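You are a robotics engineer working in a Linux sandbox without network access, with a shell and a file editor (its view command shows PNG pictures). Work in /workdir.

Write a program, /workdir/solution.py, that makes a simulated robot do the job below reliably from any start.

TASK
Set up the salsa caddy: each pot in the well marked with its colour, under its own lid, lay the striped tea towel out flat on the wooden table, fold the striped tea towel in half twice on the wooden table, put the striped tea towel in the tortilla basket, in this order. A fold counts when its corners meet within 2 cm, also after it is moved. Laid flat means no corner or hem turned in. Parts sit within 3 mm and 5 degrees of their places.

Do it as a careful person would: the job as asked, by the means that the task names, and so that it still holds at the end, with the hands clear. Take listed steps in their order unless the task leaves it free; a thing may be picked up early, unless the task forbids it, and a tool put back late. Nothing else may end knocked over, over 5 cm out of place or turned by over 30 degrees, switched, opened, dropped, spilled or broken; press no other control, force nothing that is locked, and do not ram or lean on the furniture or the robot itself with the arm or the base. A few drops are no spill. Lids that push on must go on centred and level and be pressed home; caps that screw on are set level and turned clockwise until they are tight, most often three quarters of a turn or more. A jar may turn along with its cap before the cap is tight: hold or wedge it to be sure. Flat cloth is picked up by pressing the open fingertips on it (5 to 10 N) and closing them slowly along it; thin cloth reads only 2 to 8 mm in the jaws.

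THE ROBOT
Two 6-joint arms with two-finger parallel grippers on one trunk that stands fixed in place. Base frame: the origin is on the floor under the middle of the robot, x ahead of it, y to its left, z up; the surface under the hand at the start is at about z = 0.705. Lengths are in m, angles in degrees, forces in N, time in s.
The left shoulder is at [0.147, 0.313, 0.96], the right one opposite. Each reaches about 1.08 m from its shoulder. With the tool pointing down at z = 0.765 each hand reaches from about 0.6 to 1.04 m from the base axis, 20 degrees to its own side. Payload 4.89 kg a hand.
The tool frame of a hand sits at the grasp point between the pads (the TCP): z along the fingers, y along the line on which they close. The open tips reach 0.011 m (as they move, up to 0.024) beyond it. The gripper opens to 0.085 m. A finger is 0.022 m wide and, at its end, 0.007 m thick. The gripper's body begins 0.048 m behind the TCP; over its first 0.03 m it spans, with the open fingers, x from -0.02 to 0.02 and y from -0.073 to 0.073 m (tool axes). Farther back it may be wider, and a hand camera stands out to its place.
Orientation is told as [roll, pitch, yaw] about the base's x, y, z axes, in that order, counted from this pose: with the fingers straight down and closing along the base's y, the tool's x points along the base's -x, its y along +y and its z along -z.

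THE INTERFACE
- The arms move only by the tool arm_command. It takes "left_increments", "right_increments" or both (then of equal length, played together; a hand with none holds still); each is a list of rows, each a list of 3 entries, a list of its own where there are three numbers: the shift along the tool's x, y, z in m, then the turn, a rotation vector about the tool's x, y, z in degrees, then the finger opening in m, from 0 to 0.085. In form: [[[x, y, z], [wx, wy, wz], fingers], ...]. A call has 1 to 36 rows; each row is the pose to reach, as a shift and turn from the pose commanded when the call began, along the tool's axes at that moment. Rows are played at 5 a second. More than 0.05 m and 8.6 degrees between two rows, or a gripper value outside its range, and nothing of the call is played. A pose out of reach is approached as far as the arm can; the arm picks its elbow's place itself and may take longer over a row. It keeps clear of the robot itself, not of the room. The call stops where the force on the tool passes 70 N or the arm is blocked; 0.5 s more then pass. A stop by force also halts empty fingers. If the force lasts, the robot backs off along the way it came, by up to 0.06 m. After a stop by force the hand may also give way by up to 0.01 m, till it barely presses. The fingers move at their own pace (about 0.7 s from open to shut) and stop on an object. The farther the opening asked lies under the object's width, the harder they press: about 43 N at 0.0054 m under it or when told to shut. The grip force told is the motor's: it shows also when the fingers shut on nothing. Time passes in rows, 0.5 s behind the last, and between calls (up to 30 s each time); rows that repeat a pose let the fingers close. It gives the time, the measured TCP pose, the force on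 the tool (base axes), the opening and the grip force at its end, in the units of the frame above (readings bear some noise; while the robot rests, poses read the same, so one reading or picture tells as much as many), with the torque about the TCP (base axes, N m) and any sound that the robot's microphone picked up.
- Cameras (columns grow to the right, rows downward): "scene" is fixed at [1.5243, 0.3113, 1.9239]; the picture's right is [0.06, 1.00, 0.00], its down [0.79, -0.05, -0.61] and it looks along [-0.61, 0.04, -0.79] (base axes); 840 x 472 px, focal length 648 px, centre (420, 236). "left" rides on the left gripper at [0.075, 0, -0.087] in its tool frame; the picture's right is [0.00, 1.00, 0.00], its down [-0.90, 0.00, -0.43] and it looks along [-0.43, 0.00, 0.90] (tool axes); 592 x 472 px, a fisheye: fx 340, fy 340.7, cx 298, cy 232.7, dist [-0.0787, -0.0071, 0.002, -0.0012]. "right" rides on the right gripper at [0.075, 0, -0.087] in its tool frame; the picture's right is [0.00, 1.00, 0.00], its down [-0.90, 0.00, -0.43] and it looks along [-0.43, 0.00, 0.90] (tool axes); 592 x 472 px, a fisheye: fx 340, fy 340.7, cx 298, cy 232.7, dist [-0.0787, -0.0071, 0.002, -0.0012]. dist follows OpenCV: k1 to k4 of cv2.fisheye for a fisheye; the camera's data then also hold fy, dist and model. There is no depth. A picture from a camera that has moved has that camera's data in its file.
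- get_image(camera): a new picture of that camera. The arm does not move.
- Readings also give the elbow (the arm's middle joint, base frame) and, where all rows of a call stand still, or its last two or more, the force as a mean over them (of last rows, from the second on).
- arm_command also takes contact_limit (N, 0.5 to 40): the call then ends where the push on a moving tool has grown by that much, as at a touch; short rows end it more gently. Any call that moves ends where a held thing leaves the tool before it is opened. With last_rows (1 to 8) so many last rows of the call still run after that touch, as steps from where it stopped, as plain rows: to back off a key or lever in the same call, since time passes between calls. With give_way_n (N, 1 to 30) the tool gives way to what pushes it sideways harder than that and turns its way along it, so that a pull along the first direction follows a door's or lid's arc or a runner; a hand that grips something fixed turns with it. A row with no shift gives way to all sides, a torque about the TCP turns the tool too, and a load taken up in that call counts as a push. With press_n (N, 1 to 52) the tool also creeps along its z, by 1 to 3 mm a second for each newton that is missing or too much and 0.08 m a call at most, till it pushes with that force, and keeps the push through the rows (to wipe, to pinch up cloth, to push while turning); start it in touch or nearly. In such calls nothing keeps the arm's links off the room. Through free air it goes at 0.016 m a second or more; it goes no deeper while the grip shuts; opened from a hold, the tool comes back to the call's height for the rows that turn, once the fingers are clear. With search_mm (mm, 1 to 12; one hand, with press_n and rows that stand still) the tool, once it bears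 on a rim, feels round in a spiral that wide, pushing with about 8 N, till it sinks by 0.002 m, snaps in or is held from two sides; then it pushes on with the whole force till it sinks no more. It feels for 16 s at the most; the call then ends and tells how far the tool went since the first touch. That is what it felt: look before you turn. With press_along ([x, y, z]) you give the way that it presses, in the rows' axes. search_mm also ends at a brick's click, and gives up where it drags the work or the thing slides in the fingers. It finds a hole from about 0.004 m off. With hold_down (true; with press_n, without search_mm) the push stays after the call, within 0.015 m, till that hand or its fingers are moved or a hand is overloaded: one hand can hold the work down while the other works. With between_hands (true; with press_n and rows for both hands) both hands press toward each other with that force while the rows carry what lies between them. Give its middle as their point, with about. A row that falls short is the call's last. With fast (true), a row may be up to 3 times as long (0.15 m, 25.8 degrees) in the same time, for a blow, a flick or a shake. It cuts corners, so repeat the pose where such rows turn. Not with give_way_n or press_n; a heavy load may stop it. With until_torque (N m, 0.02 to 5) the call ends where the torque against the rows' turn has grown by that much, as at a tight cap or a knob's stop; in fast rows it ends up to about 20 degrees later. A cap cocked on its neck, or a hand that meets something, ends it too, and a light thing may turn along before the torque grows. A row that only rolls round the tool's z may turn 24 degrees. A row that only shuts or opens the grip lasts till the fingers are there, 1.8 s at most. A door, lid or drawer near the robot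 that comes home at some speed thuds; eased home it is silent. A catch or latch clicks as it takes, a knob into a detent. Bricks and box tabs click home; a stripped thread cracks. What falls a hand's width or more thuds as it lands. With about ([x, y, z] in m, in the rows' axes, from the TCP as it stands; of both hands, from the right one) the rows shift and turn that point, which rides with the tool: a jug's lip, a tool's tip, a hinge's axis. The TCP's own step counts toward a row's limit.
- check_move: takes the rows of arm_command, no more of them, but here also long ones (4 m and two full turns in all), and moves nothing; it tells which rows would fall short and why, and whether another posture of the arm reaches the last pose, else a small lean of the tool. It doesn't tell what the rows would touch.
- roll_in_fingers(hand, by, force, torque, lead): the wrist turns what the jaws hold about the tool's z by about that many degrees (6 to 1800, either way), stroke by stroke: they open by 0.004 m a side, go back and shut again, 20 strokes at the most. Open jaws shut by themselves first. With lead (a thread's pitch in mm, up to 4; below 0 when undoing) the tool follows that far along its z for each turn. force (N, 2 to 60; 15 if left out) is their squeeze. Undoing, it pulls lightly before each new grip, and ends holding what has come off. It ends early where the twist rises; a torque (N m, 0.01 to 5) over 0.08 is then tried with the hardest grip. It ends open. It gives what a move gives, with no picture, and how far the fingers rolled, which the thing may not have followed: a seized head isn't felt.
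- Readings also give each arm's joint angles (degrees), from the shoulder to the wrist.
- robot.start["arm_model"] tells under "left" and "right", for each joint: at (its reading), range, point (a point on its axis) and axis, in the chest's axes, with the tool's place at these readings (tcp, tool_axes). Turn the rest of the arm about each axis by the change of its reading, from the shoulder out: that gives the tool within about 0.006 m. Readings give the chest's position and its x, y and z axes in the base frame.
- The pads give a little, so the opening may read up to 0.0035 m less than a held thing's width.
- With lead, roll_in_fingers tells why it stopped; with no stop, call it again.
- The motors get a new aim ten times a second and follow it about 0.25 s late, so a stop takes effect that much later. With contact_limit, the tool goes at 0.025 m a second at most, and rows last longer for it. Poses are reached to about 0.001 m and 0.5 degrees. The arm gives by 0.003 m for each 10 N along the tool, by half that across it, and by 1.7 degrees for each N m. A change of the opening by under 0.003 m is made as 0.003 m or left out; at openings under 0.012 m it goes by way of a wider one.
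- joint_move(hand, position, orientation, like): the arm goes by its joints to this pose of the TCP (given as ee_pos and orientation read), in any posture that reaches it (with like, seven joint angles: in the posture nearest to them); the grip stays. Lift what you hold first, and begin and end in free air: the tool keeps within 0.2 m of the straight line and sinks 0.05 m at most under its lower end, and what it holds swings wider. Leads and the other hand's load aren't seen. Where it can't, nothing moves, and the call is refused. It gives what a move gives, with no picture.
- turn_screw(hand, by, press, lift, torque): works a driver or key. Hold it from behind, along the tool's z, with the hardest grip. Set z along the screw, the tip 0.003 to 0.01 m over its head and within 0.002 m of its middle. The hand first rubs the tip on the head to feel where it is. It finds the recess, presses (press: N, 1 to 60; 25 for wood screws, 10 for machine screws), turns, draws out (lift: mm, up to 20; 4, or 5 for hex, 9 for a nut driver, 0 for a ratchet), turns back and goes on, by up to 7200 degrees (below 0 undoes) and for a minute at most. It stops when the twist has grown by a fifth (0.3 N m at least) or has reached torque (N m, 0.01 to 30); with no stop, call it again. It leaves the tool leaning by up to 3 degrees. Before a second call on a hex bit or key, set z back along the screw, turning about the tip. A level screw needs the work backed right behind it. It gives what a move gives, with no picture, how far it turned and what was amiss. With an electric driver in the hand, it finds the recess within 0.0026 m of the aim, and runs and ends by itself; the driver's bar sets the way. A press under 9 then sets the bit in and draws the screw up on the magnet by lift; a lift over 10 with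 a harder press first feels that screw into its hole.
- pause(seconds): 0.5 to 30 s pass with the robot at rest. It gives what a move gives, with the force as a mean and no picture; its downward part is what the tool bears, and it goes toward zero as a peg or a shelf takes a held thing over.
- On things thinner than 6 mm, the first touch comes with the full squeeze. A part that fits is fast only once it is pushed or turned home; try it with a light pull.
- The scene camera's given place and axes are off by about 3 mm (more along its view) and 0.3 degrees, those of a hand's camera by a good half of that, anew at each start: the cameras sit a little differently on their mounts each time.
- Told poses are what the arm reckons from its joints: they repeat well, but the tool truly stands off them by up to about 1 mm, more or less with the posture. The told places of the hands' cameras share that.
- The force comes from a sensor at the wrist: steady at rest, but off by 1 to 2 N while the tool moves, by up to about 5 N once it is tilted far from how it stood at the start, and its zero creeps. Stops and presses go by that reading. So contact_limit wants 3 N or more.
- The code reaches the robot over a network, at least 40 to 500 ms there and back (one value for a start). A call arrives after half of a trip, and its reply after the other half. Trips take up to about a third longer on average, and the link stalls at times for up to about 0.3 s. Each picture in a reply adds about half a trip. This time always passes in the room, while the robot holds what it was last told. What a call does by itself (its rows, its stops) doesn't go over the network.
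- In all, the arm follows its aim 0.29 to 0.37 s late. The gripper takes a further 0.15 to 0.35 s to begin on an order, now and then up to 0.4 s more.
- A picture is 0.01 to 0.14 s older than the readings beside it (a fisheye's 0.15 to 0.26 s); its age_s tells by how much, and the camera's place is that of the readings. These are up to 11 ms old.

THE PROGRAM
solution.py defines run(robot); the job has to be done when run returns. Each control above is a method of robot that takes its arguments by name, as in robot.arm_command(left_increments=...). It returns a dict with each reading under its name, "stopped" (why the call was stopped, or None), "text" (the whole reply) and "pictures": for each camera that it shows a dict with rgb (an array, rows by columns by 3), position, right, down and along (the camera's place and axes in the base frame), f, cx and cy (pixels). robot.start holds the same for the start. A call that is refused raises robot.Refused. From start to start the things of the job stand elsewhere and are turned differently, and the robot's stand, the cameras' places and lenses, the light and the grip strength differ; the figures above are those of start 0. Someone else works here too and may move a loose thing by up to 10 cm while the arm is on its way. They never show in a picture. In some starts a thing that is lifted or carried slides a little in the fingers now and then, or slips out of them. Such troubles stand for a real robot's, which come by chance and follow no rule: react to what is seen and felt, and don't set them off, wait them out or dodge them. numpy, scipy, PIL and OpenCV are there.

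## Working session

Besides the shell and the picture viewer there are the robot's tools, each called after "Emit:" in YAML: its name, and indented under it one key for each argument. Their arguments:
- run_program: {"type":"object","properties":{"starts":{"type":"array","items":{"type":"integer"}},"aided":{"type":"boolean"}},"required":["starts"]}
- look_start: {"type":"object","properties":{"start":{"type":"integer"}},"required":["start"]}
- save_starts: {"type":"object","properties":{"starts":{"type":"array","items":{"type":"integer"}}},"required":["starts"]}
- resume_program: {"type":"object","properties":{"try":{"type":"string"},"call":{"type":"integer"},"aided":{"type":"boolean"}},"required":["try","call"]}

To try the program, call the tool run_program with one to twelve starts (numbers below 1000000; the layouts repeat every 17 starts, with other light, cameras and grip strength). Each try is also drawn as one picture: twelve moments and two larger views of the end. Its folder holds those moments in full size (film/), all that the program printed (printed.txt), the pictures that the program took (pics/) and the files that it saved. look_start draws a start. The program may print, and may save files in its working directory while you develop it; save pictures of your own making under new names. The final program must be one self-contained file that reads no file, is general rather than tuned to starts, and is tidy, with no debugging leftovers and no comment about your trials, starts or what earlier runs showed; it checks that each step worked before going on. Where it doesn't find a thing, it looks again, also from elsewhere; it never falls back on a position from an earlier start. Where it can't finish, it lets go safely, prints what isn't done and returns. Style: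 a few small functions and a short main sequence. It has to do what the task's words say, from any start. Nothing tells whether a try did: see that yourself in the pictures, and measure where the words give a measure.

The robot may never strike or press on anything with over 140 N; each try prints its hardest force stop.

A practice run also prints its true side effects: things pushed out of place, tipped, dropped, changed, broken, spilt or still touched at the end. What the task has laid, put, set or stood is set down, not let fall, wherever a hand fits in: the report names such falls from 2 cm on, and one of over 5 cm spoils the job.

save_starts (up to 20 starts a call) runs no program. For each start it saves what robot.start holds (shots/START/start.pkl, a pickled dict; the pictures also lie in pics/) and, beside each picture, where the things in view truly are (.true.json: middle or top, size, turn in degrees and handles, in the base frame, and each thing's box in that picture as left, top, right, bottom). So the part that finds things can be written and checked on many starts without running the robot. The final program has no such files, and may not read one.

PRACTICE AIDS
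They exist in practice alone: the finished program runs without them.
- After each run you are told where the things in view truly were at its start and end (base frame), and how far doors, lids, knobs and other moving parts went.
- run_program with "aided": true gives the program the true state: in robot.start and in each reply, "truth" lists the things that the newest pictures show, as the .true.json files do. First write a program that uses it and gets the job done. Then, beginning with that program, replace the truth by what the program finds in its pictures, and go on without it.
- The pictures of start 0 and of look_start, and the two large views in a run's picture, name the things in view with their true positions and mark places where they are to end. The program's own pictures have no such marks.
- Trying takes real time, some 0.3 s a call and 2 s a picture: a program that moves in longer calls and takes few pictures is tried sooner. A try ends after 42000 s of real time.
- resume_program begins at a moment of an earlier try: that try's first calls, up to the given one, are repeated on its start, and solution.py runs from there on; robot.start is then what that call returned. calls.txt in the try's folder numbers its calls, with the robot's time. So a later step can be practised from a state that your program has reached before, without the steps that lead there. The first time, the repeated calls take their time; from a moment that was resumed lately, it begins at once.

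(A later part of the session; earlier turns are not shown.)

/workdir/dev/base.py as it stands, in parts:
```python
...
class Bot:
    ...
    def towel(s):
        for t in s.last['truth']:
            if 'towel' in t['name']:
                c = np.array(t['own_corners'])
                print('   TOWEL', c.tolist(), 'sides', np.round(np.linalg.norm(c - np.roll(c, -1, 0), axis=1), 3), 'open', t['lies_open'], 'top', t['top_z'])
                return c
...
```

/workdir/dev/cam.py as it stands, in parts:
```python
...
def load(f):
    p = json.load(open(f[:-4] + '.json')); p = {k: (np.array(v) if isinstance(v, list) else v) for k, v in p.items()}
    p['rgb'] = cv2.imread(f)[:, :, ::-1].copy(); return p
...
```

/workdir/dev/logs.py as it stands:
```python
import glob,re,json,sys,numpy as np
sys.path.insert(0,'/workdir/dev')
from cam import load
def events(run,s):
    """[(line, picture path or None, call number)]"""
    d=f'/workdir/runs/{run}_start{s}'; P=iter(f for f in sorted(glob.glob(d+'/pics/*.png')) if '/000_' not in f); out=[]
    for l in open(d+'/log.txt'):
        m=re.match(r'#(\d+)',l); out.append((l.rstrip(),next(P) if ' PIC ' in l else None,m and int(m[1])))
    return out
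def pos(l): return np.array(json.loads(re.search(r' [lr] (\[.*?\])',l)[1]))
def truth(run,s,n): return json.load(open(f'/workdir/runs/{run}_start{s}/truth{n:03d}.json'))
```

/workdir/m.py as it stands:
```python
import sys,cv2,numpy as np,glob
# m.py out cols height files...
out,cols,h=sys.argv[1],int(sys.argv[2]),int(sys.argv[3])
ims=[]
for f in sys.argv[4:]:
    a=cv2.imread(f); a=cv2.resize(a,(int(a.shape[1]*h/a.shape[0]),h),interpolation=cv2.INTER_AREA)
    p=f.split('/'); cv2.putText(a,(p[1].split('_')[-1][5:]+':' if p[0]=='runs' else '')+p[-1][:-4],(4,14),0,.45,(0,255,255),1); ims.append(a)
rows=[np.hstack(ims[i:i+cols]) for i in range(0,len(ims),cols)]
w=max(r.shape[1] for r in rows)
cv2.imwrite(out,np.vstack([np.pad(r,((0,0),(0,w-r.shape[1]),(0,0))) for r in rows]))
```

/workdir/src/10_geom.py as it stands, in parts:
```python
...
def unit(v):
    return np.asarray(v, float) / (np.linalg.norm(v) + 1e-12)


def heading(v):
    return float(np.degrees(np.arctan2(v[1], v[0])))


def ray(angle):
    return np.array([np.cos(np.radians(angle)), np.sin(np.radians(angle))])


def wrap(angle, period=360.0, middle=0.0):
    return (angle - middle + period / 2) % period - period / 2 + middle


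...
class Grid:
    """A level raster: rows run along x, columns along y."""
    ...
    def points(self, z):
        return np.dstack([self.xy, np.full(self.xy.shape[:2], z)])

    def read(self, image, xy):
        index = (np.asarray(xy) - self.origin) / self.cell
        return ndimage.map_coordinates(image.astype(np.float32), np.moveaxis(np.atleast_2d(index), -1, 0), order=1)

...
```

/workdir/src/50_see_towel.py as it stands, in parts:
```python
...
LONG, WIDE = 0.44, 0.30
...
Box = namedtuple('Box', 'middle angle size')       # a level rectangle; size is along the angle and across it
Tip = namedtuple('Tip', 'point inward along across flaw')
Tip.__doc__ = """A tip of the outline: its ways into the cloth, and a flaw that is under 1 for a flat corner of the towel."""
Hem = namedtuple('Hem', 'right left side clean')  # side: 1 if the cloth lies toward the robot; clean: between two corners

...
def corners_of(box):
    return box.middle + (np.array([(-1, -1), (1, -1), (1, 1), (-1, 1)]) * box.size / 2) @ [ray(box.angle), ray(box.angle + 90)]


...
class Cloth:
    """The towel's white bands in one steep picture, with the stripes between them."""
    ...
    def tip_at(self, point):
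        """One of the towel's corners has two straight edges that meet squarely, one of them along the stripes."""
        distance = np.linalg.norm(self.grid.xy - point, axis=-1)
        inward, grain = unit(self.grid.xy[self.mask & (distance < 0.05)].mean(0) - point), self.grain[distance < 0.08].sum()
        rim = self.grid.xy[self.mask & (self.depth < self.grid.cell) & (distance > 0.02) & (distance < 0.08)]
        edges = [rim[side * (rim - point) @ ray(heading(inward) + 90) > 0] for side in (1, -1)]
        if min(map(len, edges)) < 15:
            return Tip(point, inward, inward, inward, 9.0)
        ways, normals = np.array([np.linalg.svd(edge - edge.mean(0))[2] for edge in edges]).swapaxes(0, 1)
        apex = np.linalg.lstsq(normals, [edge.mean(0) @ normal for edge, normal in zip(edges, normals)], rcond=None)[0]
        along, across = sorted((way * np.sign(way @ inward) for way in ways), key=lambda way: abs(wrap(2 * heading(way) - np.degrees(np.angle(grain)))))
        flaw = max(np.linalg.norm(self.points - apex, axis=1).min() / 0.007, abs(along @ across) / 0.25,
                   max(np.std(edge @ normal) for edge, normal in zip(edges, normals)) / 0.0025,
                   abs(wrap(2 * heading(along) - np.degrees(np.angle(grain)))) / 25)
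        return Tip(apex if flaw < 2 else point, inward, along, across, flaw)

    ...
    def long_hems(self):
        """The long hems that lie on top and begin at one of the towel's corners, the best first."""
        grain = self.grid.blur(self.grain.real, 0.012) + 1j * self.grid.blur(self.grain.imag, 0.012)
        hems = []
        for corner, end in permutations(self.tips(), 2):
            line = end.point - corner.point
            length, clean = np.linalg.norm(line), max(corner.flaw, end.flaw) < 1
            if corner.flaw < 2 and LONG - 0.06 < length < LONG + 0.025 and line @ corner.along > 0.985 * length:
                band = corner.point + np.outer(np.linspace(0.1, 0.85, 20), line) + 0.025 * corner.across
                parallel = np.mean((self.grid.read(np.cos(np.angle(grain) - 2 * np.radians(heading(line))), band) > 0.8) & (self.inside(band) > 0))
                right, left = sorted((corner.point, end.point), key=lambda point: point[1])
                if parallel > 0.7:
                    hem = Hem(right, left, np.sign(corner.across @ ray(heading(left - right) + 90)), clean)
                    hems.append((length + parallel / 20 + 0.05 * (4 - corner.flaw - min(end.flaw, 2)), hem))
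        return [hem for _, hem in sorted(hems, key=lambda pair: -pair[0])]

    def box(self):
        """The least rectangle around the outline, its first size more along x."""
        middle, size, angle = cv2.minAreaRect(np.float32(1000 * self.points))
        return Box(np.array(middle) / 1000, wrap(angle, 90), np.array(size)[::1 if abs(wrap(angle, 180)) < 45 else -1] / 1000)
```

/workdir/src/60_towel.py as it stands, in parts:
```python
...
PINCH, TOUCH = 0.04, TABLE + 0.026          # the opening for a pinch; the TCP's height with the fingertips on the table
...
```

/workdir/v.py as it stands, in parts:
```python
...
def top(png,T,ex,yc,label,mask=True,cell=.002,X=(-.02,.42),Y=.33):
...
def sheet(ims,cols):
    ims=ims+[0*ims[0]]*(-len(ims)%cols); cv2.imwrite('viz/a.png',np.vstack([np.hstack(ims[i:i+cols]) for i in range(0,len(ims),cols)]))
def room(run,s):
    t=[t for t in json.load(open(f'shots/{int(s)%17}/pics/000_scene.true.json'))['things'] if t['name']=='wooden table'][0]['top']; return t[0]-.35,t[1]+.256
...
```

Emit:
resume_program:
  try: "009_start8"
  call: 101
  aided: true

```text
start 8: the program ran to its end; ended at 281 s after 28 calls; force stops 0; side effects: none; picture: runs/010_start8/film.png
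truly, at the start (base frame, m): salsa pot middle [0.685, 0.623, 0.738], turned 18.0 degrees; salsa lid middle [0.602, 0.464, 0.728], turned 112.0 degrees; salsa pot middle [0.713, 0.458, 0.738], turned -118.0 degrees; salsa lid middle [0.589, 0.666, 0.728], turned -90.0 degrees; salsa pot middle [0.696, 0.7, 0.738], turned 4.0 degrees; salsa lid middle [0.589, 0.58, 0.728], turned -90.0 degrees; striped tea towel middle [0.604, 0.187, 0.729], its own corners [[0.586, 0.158, 0.706], [0.581, 0.313, 0.706], [0.641, 0.274, 0.706], [0.611, 0.032, 0.706]], 20% lying open; wooden table top [0.686, -0.087, 0.705], turned 0.0 degrees; tortilla basket top [0.802, 0.242, 0.709], turned -81.0 degrees; salsa caddy middle [0.467, 0.57, 0.717], turned -90.0 degrees; coffee mill crank middle [0.69, -0.287, 0.903], turned to 0.0 degrees (shut 0.0, open 360.0); salsa pot board middle [0.637, 0.58, 0.709], turned -90.0 degrees; coffee mill middle [0.69, -0.22, 0.788], turned -90.0 degrees; teal gym shorts middle [0.47, -0.233, 0.74], its own corners (two of the hem, then the upper outer ends) [[0.519, -0.244, 0.706], [0.514, -0.127, 0.706], [0.403, -0.114, 0.71], [0.38, -0.262, 0.707]], the middle of its top edge [0.449, -0.156, 0.706], 18% lying open; coffee mill drawer middle [0.668, -0.22, 0.737], slid to 0.0 (shut 0.0, open 0.075); coffee pad middle [0.8, -0.125, 0.723], turned 0.0 degrees
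truly, at the end (base frame, m): salsa pot middle [0.685, 0.623, 0.738], turned 18.0 degrees; salsa lid middle [0.602, 0.464, 0.728], turned 112.0 degrees; salsa pot middle [0.713, 0.458, 0.738], turned -118.0 degrees; salsa lid middle [0.589, 0.666, 0.728], turned -90.0 degrees; salsa pot middle [0.696, 0.7, 0.738], turned 4.0 degrees; salsa lid middle [0.589, 0.58, 0.728], turned -90.0 degrees; striped tea towel middle [0.485, 0.203, 0.709], its own corners [[0.543, 0.085, 0.708], [0.556, 0.096, 0.714], [0.567, 0.104, 0.706], [0.523, 0.099, 0.71]], 28% lying open; wooden table top [0.686, -0.087, 0.705], turned 0.0 degrees; tortilla basket top [0.827, 0.24, 0.709], turned -90.0 degrees; coffee mill crank middle [0.69, -0.287, 0.903], turned to 0.0 degrees (shut 0.0, open 360.0); teal gym shorts middle [0.47, -0.233, 0.74], its own corners (two of the hem, then the upper outer ends) [[0.519, -0.244, 0.706], [0.514, -0.127, 0.706], [0.403, -0.114, 0.71], [0.38, -0.262, 0.707]], the middle of its top edge [0.449, -0.156, 0.706], 18% lying open; coffee mill middle [0.69, -0.22, 0.788], turned -90.0 degrees; coffee mill drawer middle [0.668, -0.22, 0.737], slid to 0.0 (shut 0.0, open 0.075); mug middle [0.644, -0.381, 0.751], turned 150.0 degrees
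truly, parts that move: coffee mill crank turns from 0 (shut) to 360 (open) degrees: 0 at the start, 0 to 0 on the way, 0 at the end; coffee mill drawer slides from 0 (shut) to 75 (open) mm: 0 at the start, 0 to 0 on the way, 0 at the end
pressed w 0.0408 F [-2.0, 1.0, 8.0] z 0.7303 spread 25 top 0.722 t 234
near w 0.0128 F [-0.0, 1.0, 5.0] z 0.7309 spread 24 top 0.73 t 236
shut w 0.0041 F [-0.0, 0.0, 3.0] z 0.7322 spread 24 top 0.734 t 237
lifted w 0.0036 F [0.0, -0.0, -1.0] z 0.7615 spread 24 top 0.76 t 239
hung w 0.0036 F [-0.0, 0.0, -0.0] z 0.9795 spread 26 top 0.974 t 244
laid w 0.0852 F [-1.0, -0.0, -0.0] z 1.0542 spread 26 top 0.723 t 254
[[0.565, 0.305, 0.723], [0.409, 0.305, 0.716], [0.408, 0.087, 0.716], [0.565, 0.089, 0.709]]
pressed w 0.0405 F [-1.0, 1.0, 8.0] z 0.7299 spread 26 top 0.723 t 260
near w 0.0133 F [-3.0, 1.0, 11.0] z 0.7304 spread 27 top 0.735 t 262
shut w 0.0048 F [0.0, 0.0, 3.0] z 0.7324 spread 27 top 0.736 t 264
lifted w 0.0041 F [-0.0, -0.0, -1.0] z 0.7612 spread 27 top 0.759 t 265
hung w 0.0041 F [-0.0, -0.0, -1.0] z 0.9819 spread 37 top 0.975 t 270
laid w 0.0852 F [-0.0, -0.0, -0.0] z 1.0563 spread 44 top 0.729 t 280
[[0.413, 0.318, 0.713], [0.392, 0.106, 0.72], [0.567, 0.104, 0.706], [0.567, 0.304, 0.722]]
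```

```bash
cd /workdir && ls runs/010_start8 runs/010_start8/pics | head -40 | tr '\n' ' '; grep -E "TOWEL|PIC" runs/010_start8/log.txt | cut -c1-130; python3 m.py viz/a.png 3 330 $(ls runs/010_start8/pics/*left.png | tail -6)
```

```text
runs/010_start8: calls.txt film film.png log.txt pics printed.txt solution.py truth004.json truth008.json truth014.json truth018.json truth022.json truth028.json  runs/010_start8/pics: 135_left.json 135_left.png 139_left.json 139_left.png 146_left.json 146_left.png 150_left.json 150_left.png 155_left.json 155_left.png 162_left.json 162_left.png    TOWEL [[0.567,0.09,0.71],[0.569,0.097,0.71],[0.584,0.105,0.706],[0.561,0.097,0.712]] open 0.27 top 0.722
#4 PIC left
   TOWEL [[0.566,0.098,0.71],[0.568,0.102,0.71],[0.583,0.11,0.706],[0.56,0.105,0.712]] open 0.27 top 0.73
   TOWEL [[0.566,0.098,0.71],[0.568,0.102,0.71],[0.583,0.11,0.706],[0.56,0.105,0.712]] open 0.26 top 0.734
   TOWEL [[0.566,0.101,0.71],[0.568,0.105,0.71],[0.583,0.113,0.706],[0.56,0.109,0.712]] open 0.25 top 0.76
#8 PIC left
   TOWEL [[0.573,0.015,0.756],[0.567,0.017,0.755],[0.585,0.024,0.762],[0.563,0.01,0.766]] open 0.06 top 0.974
   TOWEL [[0.565,0.089,0.71],[0.566,0.093,0.709],[0.581,0.105,0.706],[0.556,0.093,0.711]] open 0.26 top 0.736
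   TOWEL [[0.566,0.089,0.709],[0.566,0.093,0.709],[0.581,0.105,0.706],[0.556,0.093,0.711]] open 0.27 top 0.726
   TOWEL [[0.565,0.089,0.71],[0.566,0.093,0.709],[0.581,0.105,0.706],[0.556,0.095,0.711]] open 0.27 top 0.723
   TOWEL [[0.565,0.089,0.709],[0.566,0.093,0.709],[0.581,0.105,0.706],[0.557,0.095,0.711]] open 0.27 top 0.723
#14 PIC left
#18 PIC left
   TOWEL [[0.564,0.094,0.71],[0.565,0.096,0.71],[0.58,0.108,0.706],[0.555,0.101,0.712]] open 0.25 top 0.735
   TOWEL [[0.561,0.094,0.71],[0.564,0.096,0.71],[0.579,0.108,0.706],[0.553,0.107,0.713]] open 0.25 top 0.736
   TOWEL [[0.56,0.099,0.71],[0.563,0.101,0.71],[0.578,0.113,0.706],[0.552,0.114,0.713]] open 0.24 top 0.759
#22 PIC left
   TOWEL [[0.552,0.009,0.752],[0.558,0.01,0.754],[0.569,0.015,0.759],[0.536,0.002,0.769]] open 0.06 top 0.975
   TOWEL [[0.543,0.085,0.706],[0.556,0.096,0.715],[0.567,0.104,0.706],[0.524,0.098,0.71]] open 0.26 top 0.741
   TOWEL [[0.543,0.084,0.706],[0.556,0.096,0.715],[0.567,0.103,0.706],[0.524,0.097,0.71]] open 0.27 top 0.731
   TOWEL [[0.543,0.086,0.708],[0.556,0.096,0.714],[0.567,0.104,0.706],[0.523,0.099,0.71]] open 0.28 top 0.729
   TOWEL [[0.543,0.085,0.708],[0.556,0.096,0.714],[0.567,0.104,0.706],[0.523,0.099,0.71]] open 0.28 top 0.729
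#28 PIC left
```

View /workdir/viz/a.png

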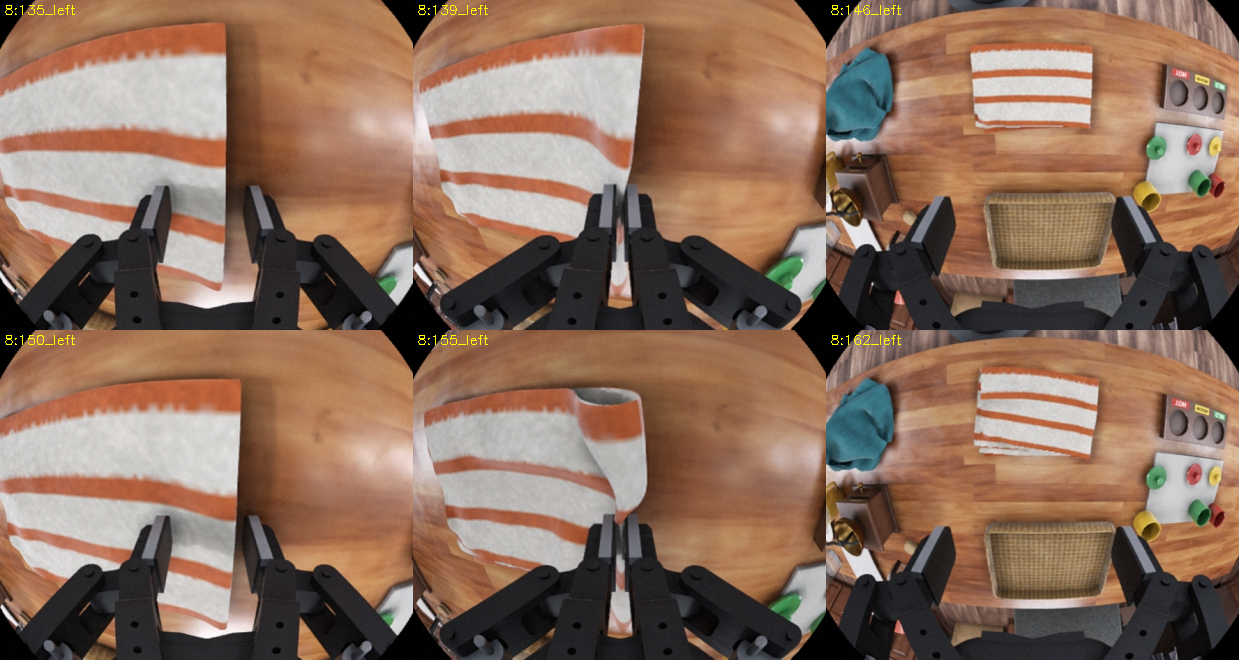

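```bash
cd /workdir
python3 - <<'E'
s=open('src/50_see_towel.py').read()
s=s.replace("rim = self.grid.xy[self.mask & (self.depth < self.grid.cell) & (distance > 0.02) & (distance < 0.08)]","rim = self.grid.xy[self.mask & self.white & (self.depth < self.grid.cell) & (distance > 0.02) & (distance < 0.08)]")
s=s.replace("if min(map(len, edges)) < 15:","if min(map(len, edges)) < 10:")
s=s.replace("""        flaw = max(np.linalg.norm(self.points - apex, axis=1).min() / 0.007, abs(along @ across) / 0.25,
                   max(np.std(edge @ normal) for edge, normal in zip(edges, normals)) / 0.0025,
                   abs(wrap(2 * heading(along) - np.degrees(np.angle(grain)))) / 25)
""","""        flaw = max(FL := (np.linalg.norm(self.points - apex, axis=1).min() / 0.007, abs(along @ across) / 0.25,
                   max(np.std(edge @ normal) for edge, normal in zip(edges, normals)) / 0.0025,
                   abs(wrap(2 * heading(along) - np.degrees(np.angle(grain)))) / 25))
        self.FL = FL
""")
open('src/50_see_towel.py','w').write(s)
E
cat > t8.py <<'E'
from v import *
for run,S in (('009',(0,1,5,7,8,11,14)),):
  for s in S:
    ex,yc=room(run,s)
    for l,p,n in events(run,s):
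        if p and n>16 and load(p)['position'][2]>1.2:
            T=[t for t in truth(run,s,n) if 'towel' in t['name']][0]
            if T['lies_open']>.8:
                c=Cloth(load(p),Grid((ex,ex+.36),(yc-.28,yc+.28),.002)); b=c.box(); out=[]
                for q in corners_of(b):
                    k=c.tip_at(c.points[np.linalg.norm(c.points-q,axis=1).argmin()]); oc=np.array(T['own_corners']); j=np.linalg.norm(oc[:,:2]-q,axis=1).argmin()
                    out.append(f"{j}:{1000*np.linalg.norm(oc[j,:2]-k.point):.0f}|{1000*np.linalg.norm(q-k.point):.0f} "+','.join(f'{10*f:.0f}' for f in c.FL))
                print_(s,n,T['lies_open'],(1000*b.size).round(),round(c.area/b.size.prod(),3),'  '.join(out))
E
python3 t8.py
```

```text
0 89 0.81 [307. 433.] 0.776 3:10|9 2,5,8,1  0:2|21 11,3,6,5  1:7|119 1,6,6,9  2:8|39 2,1,5,1
1 143 0.98 [308. 434.] 0.976 2:4|14 5,7,7,0  1:4|3 8,3,6,1  0:3|4 5,1,8,1  3:10|18 9,6,11,1
1 145 0.98 [310. 432.] 0.973 2:8|10 9,3,7,2  1:4|8 2,1,8,0  0:6|6 3,1,5,1  3:4|13 15,1,11,2
5 97 0.95 [312. 436.] 0.93 3:15|8 5,4,7,2  0:4|9 10,0,7,3  1:13|43 1,24,15,9  2:9|23 3,2,5,0
5 99 0.95 [316. 432.] 0.928 3:10|15 2,5,5,3  0:4|22 7,1,6,2  1:29|44 4,18,23,1  2:10|7 2,2,6,1
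5 101 0.95 [311. 436.] 0.931 3:12|10 5,5,7,2  0:6|12 8,1,8,2  1:16|42 1,24,15,6  2:10|23 2,2,5,0
7 114 0.94 [307. 429.] 0.942 0:4|12 5,6,6,0  3:7|5 9,1,4,2  2:8|5 6,0,5,0  1:50|53 6,13,7,2
8 70 0.99 [312. 439.] 0.971 0:4|4 1,1,5,0  3:6|5 14,1,8,1  2:10|14 6,3,6,1  1:2|10 1,4,7,2
8 72 0.99 [310. 438.] 0.978 0:3|4 3,3,5,1  3:4|5 13,2,9,0  2:8|13 3,4,6,0  1:3|11 1,5,8,4
8 74 0.99 [312. 439.] 0.971 0:4|4 2,1,6,1  3:5|7 11,2,7,1  2:10|13 5,3,6,1  1:2|9 2,4,7,2
11 100 0.97 [309. 435.] 0.963 0:5|10 5,0,5,1  3:8|28 4,14,11,5  2:13|11 5,1,7,2  1:8|0 9,3,8,2
11 102 0.97 [307. 436.] 0.962 0:3|8 7,1,6,2  3:11|30 2,13,13,0  2:12|11 1,3,7,0  1:6|3 13,6,6,2
11 104 0.97 [307. 436.] 0.964 0:4|9 5,1,6,1  3:10|26 5,12,11,2  2:9|12 3,1,6,2  1:7|1 8,3,6,1
14 53 0.9 [310. 433.] 0.866 3:28|6 18,3,6,0  0:7|17 8,2,6,4  1:19|52 12,2,9,1  2:14|22 1,2,4,0
14 63 0.9 [309. 433.] 0.863 3:27|6 19,2,6,1  0:8|18 7,2,5,4  1:22|54 11,2,8,2  2:13|20 1,2,6,1
14 73 0.9 [309. 433.] 0.862 3:25|7 17,3,6,0  0:9|18 8,1,6,5  1:21|55 11,1,10,3  2:13|20 0,2,5,1
14 82 0.91 [309. 434.] 0.86 3:27|6 19,2,6,1  0:8|17 7,1,6,5  1:22|63 28,1,11,4  2:13|21 1,2,6,1
```

```bash
cd /workdir && cat > t9.py <<'E'
from v import *
ims=[]
for s,n in ((1,145),(5,97),(8,70),(11,100),(7,114),(14,53)):
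    p=[p for l,p,k in events('009',s) if p and k==n][0]
    ims.append(top(p,truth('009',s,n),*room('009',s),f'{s}#{n}',cell=.0012,X=(-.0,.38),Y=.27))
sheet(ims,3)
E
python3 t9.py
```

```text
(no output)
```

View /workdir/viz/a.png

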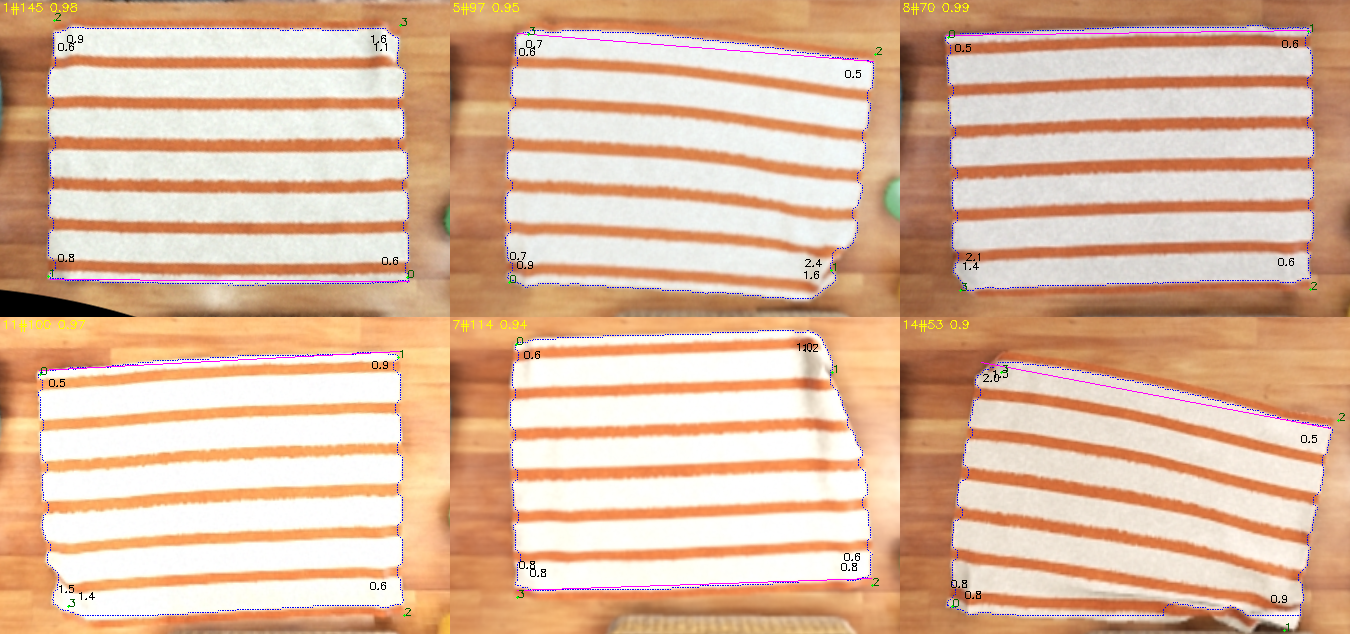

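```bash
cd /workdir && python3 - <<'E'
s=open('src/50_see_towel.py').read()
s=s.replace("""        flaw = max(FL := (np.linalg.norm(self.points - apex, axis=1).min() / 0.007, abs(along @ across) / 0.25,
                   max(np.std(edge @ normal) for edge, normal in zip(edges, normals)) / 0.0025,
                   abs(wrap(2 * heading(along) - np.degrees(np.angle(grain)))) / 25))
        self.FL = FL
        return Tip(apex if flaw < 2 else point, inward, along, across, flaw)
""","""        flaw = max(np.linalg.norm(self.points - apex, axis=1).min() / 0.008, abs(along @ across) / 0.25,
                   max(np.std(edge @ normal) for edge, normal in zip(edges, normals)) / 0.0027,
                   abs(wrap(2 * heading(along) - np.degrees(np.angle(grain)))) / 25)
        return Tip(apex if flaw < 2 else point, inward, along, across, flaw, bulk)
""")
s=s.replace("Tip = namedtuple('Tip', 'point inward along across flaw')","Tip = namedtuple('Tip', 'point inward along across flaw bulk')")
s=s.replace('''"""A tip of the outline: its ways into the cloth, and a flaw that is under 1 for a flat corner of the towel."""''','''"""A tip of the outline with its ways into the cloth. The flaw is under 1 for a flat corner of the towel;
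the bulk is the share of its surroundings that the cloth covers."""''')
s=s.replace("""        inward, grain = unit(self.grid.xy[self.mask & (distance < 0.05)].mean(0) - point), self.grain[distance < 0.08].sum()
""","""        inward, bulk = unit(self.grid.xy[self.mask & (distance < 0.05)].mean(0) - point), self.mask[distance < 0.05].mean()
        grain = self.grain[distance < 0.08].sum()
""")
s=s.replace("return Tip(point, inward, inward, inward, 9.0)","return Tip(point, inward, inward, inward, 9.0, bulk)")
s=s.replace("Hem = namedtuple('Hem', 'right left side clean')  # side: 1 if the cloth lies toward the robot; clean: between two corners","Hem = namedtuple('Hem', 'right left side')         # side is 1 if the cloth lies toward the robot")
s=s.replace("length, clean = np.linalg.norm(line), max(corner.flaw, end.flaw) < 1","length = np.linalg.norm(line)")
s=s.replace("LONG - 0.06 < length","LONG - 0.05 < length")
s=s.replace("np.sign(corner.across @ ray(heading(left - right) + 90)), clean)","np.sign(corner.across @ ray(heading(left - right) + 90)))")
s+='''
    def corners(self):
        """The tips nearest to the corners of the box."""
        return [self.tip_at(self.points[np.linalg.norm(self.points - xy, axis=1).argmin()]) for xy in corners_of(self.box())]

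    def unevenness(self):
        """Under 1 if the towel lies flat: it has its full size, and no corner or hem is turned in."""
        corners = self.corners()
        a, b, c, d = (corner.point for corner in corners)
        sides = np.linalg.norm([b - a, c - d, d - a, c - b], axis=1)
        return max(*(corner.flaw for corner in corners), *np.abs(sides - (WIDE, WIDE, LONG, LONG)) / 0.016,
                   (1 - self.area / WIDE / LONG) / 0.04)

    def halving_line(self, angle, inset):
        """Two points, near its ends, of the line that runs at about an angle and halves the cloth."""
        axes = np.array([ray(angle), ray(angle + 90)])
        along, across = axes @ self.points.T
        core = along[np.abs(across - across.mean()) < 0.04]
        return np.array([(end, (np.max(section) + np.min(section)) / 2) for end in (core.min() + inset, core.max() - inset)
                         for section in [across[np.abs(along - end) < 0.022]]]) @ axes

    def toward_orange_hem(self):
        """Of the flat towel's long hems one is orange and so not in the mask; beside the other runs a stripe."""
        ends = self.halving_line(self.box().angle, 0.013)
        way = unit(ends[1] - ends[0])
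        white = [self.grid.read(self.white, end + np.outer(np.linspace(-0.04, 0.04, 20), ray(heading(way) + 90))).mean() for end in ends]
        return way * np.sign(white[1] - white[0])
'''
open('src/50_see_towel.py','w').write(s)
E
cat > t8.py <<'E'
from v import *
for run,S in (('009',(0,1,5,7,8,11,14)),):
  for s in S:
    ex,yc=room(run,s)
    for l,p,n in events(run,s):
        if p and n>16 and load(p)['position'][2]>1.2:
            T=[t for t in truth(run,s,n) if 'towel' in t['name']][0]
            if T['lies_open']>.92:
                c=Cloth(load(p),Grid((ex,ex+.36),(yc-.28,yc+.28),.002)); b=c.box(); oc=np.array(T['own_corners'])[:,:2]
                a,b_,c_,d=[k.point for k in c.corners()]; w=c.toward_orange_hem(); H=c.halving_line(b.angle+90,.025)
                M=sorted([(oc[0]+oc[3])/2,(oc[1]+oc[2])/2],key=lambda q:q[1])
                print_(s,n,T['lies_open'],round(c.unevenness(),2),(1000*np.linalg.norm([b_-a,c_-d,d-a,c_-b_],axis=1)).round(),round(c.area/LONG/WIDE,3),round(w@unit(oc[2]-oc[1]),1),(1000*(M-H)@w).round(1), (1000*np.linalg.norm(oc-np.roll(oc,1,0),axis=1)).round())
E
python3 t8.py
```

```text
1 143 0.98 2.31 [305. 304. 403. 432.] 0.988 1.0 [ 1.6 -1.2] [302. 431. 307. 415.]
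1 145 0.98 1.94 [303. 304. 409. 433.] 0.987 1.0 [6.7 5.8] [302. 431. 307. 415.]
5 97 0.95 3.0 [305. 266. 430. 392.] 0.957 1.0 [-0.9 16.3] [298. 386. 264. 417.]
5 99 0.95 3.98 [302. 284. 428. 376.] 0.96 0.0 [0. 0.] [298. 386. 264. 417.]
5 101 0.95 3.28 [305. 270. 428. 388.] 0.955 1.0 [-0.7 17.3] [298. 386. 264. 417.]
7 114 0.94 4.71 [301. 302. 365. 423.] 0.939 1.0 [ 4.7 21.4] [304. 381. 259. 426.]
8 70 0.99 1.21 [305. 303. 437. 421.] 1.007 1.0 [2.2 7.4] [303. 433. 310. 420.]
8 72 0.99 1.21 [305. 300. 437. 421.] 1.006 1.0 [-0.7  4.6] [303. 433. 310. 420.]
8 74 0.99 1.28 [304. 303. 436. 419.] 1.007 1.0 [2.2 7.5] [303. 433. 310. 420.]
11 100 0.97 2.63 [294. 307. 433. 398.] 0.981 1.0 [-2.4  9.1] [281. 430. 310. 404.]
11 102 0.97 2.74 [295. 304. 437. 396.] 0.975 1.0 [-4.3  6.9] [281. 430. 310. 404.]
11 104 0.97 2.54 [294. 307. 432. 399.] 0.978 1.0 [-3.6  6.9] [281. 430. 310. 404.]
```

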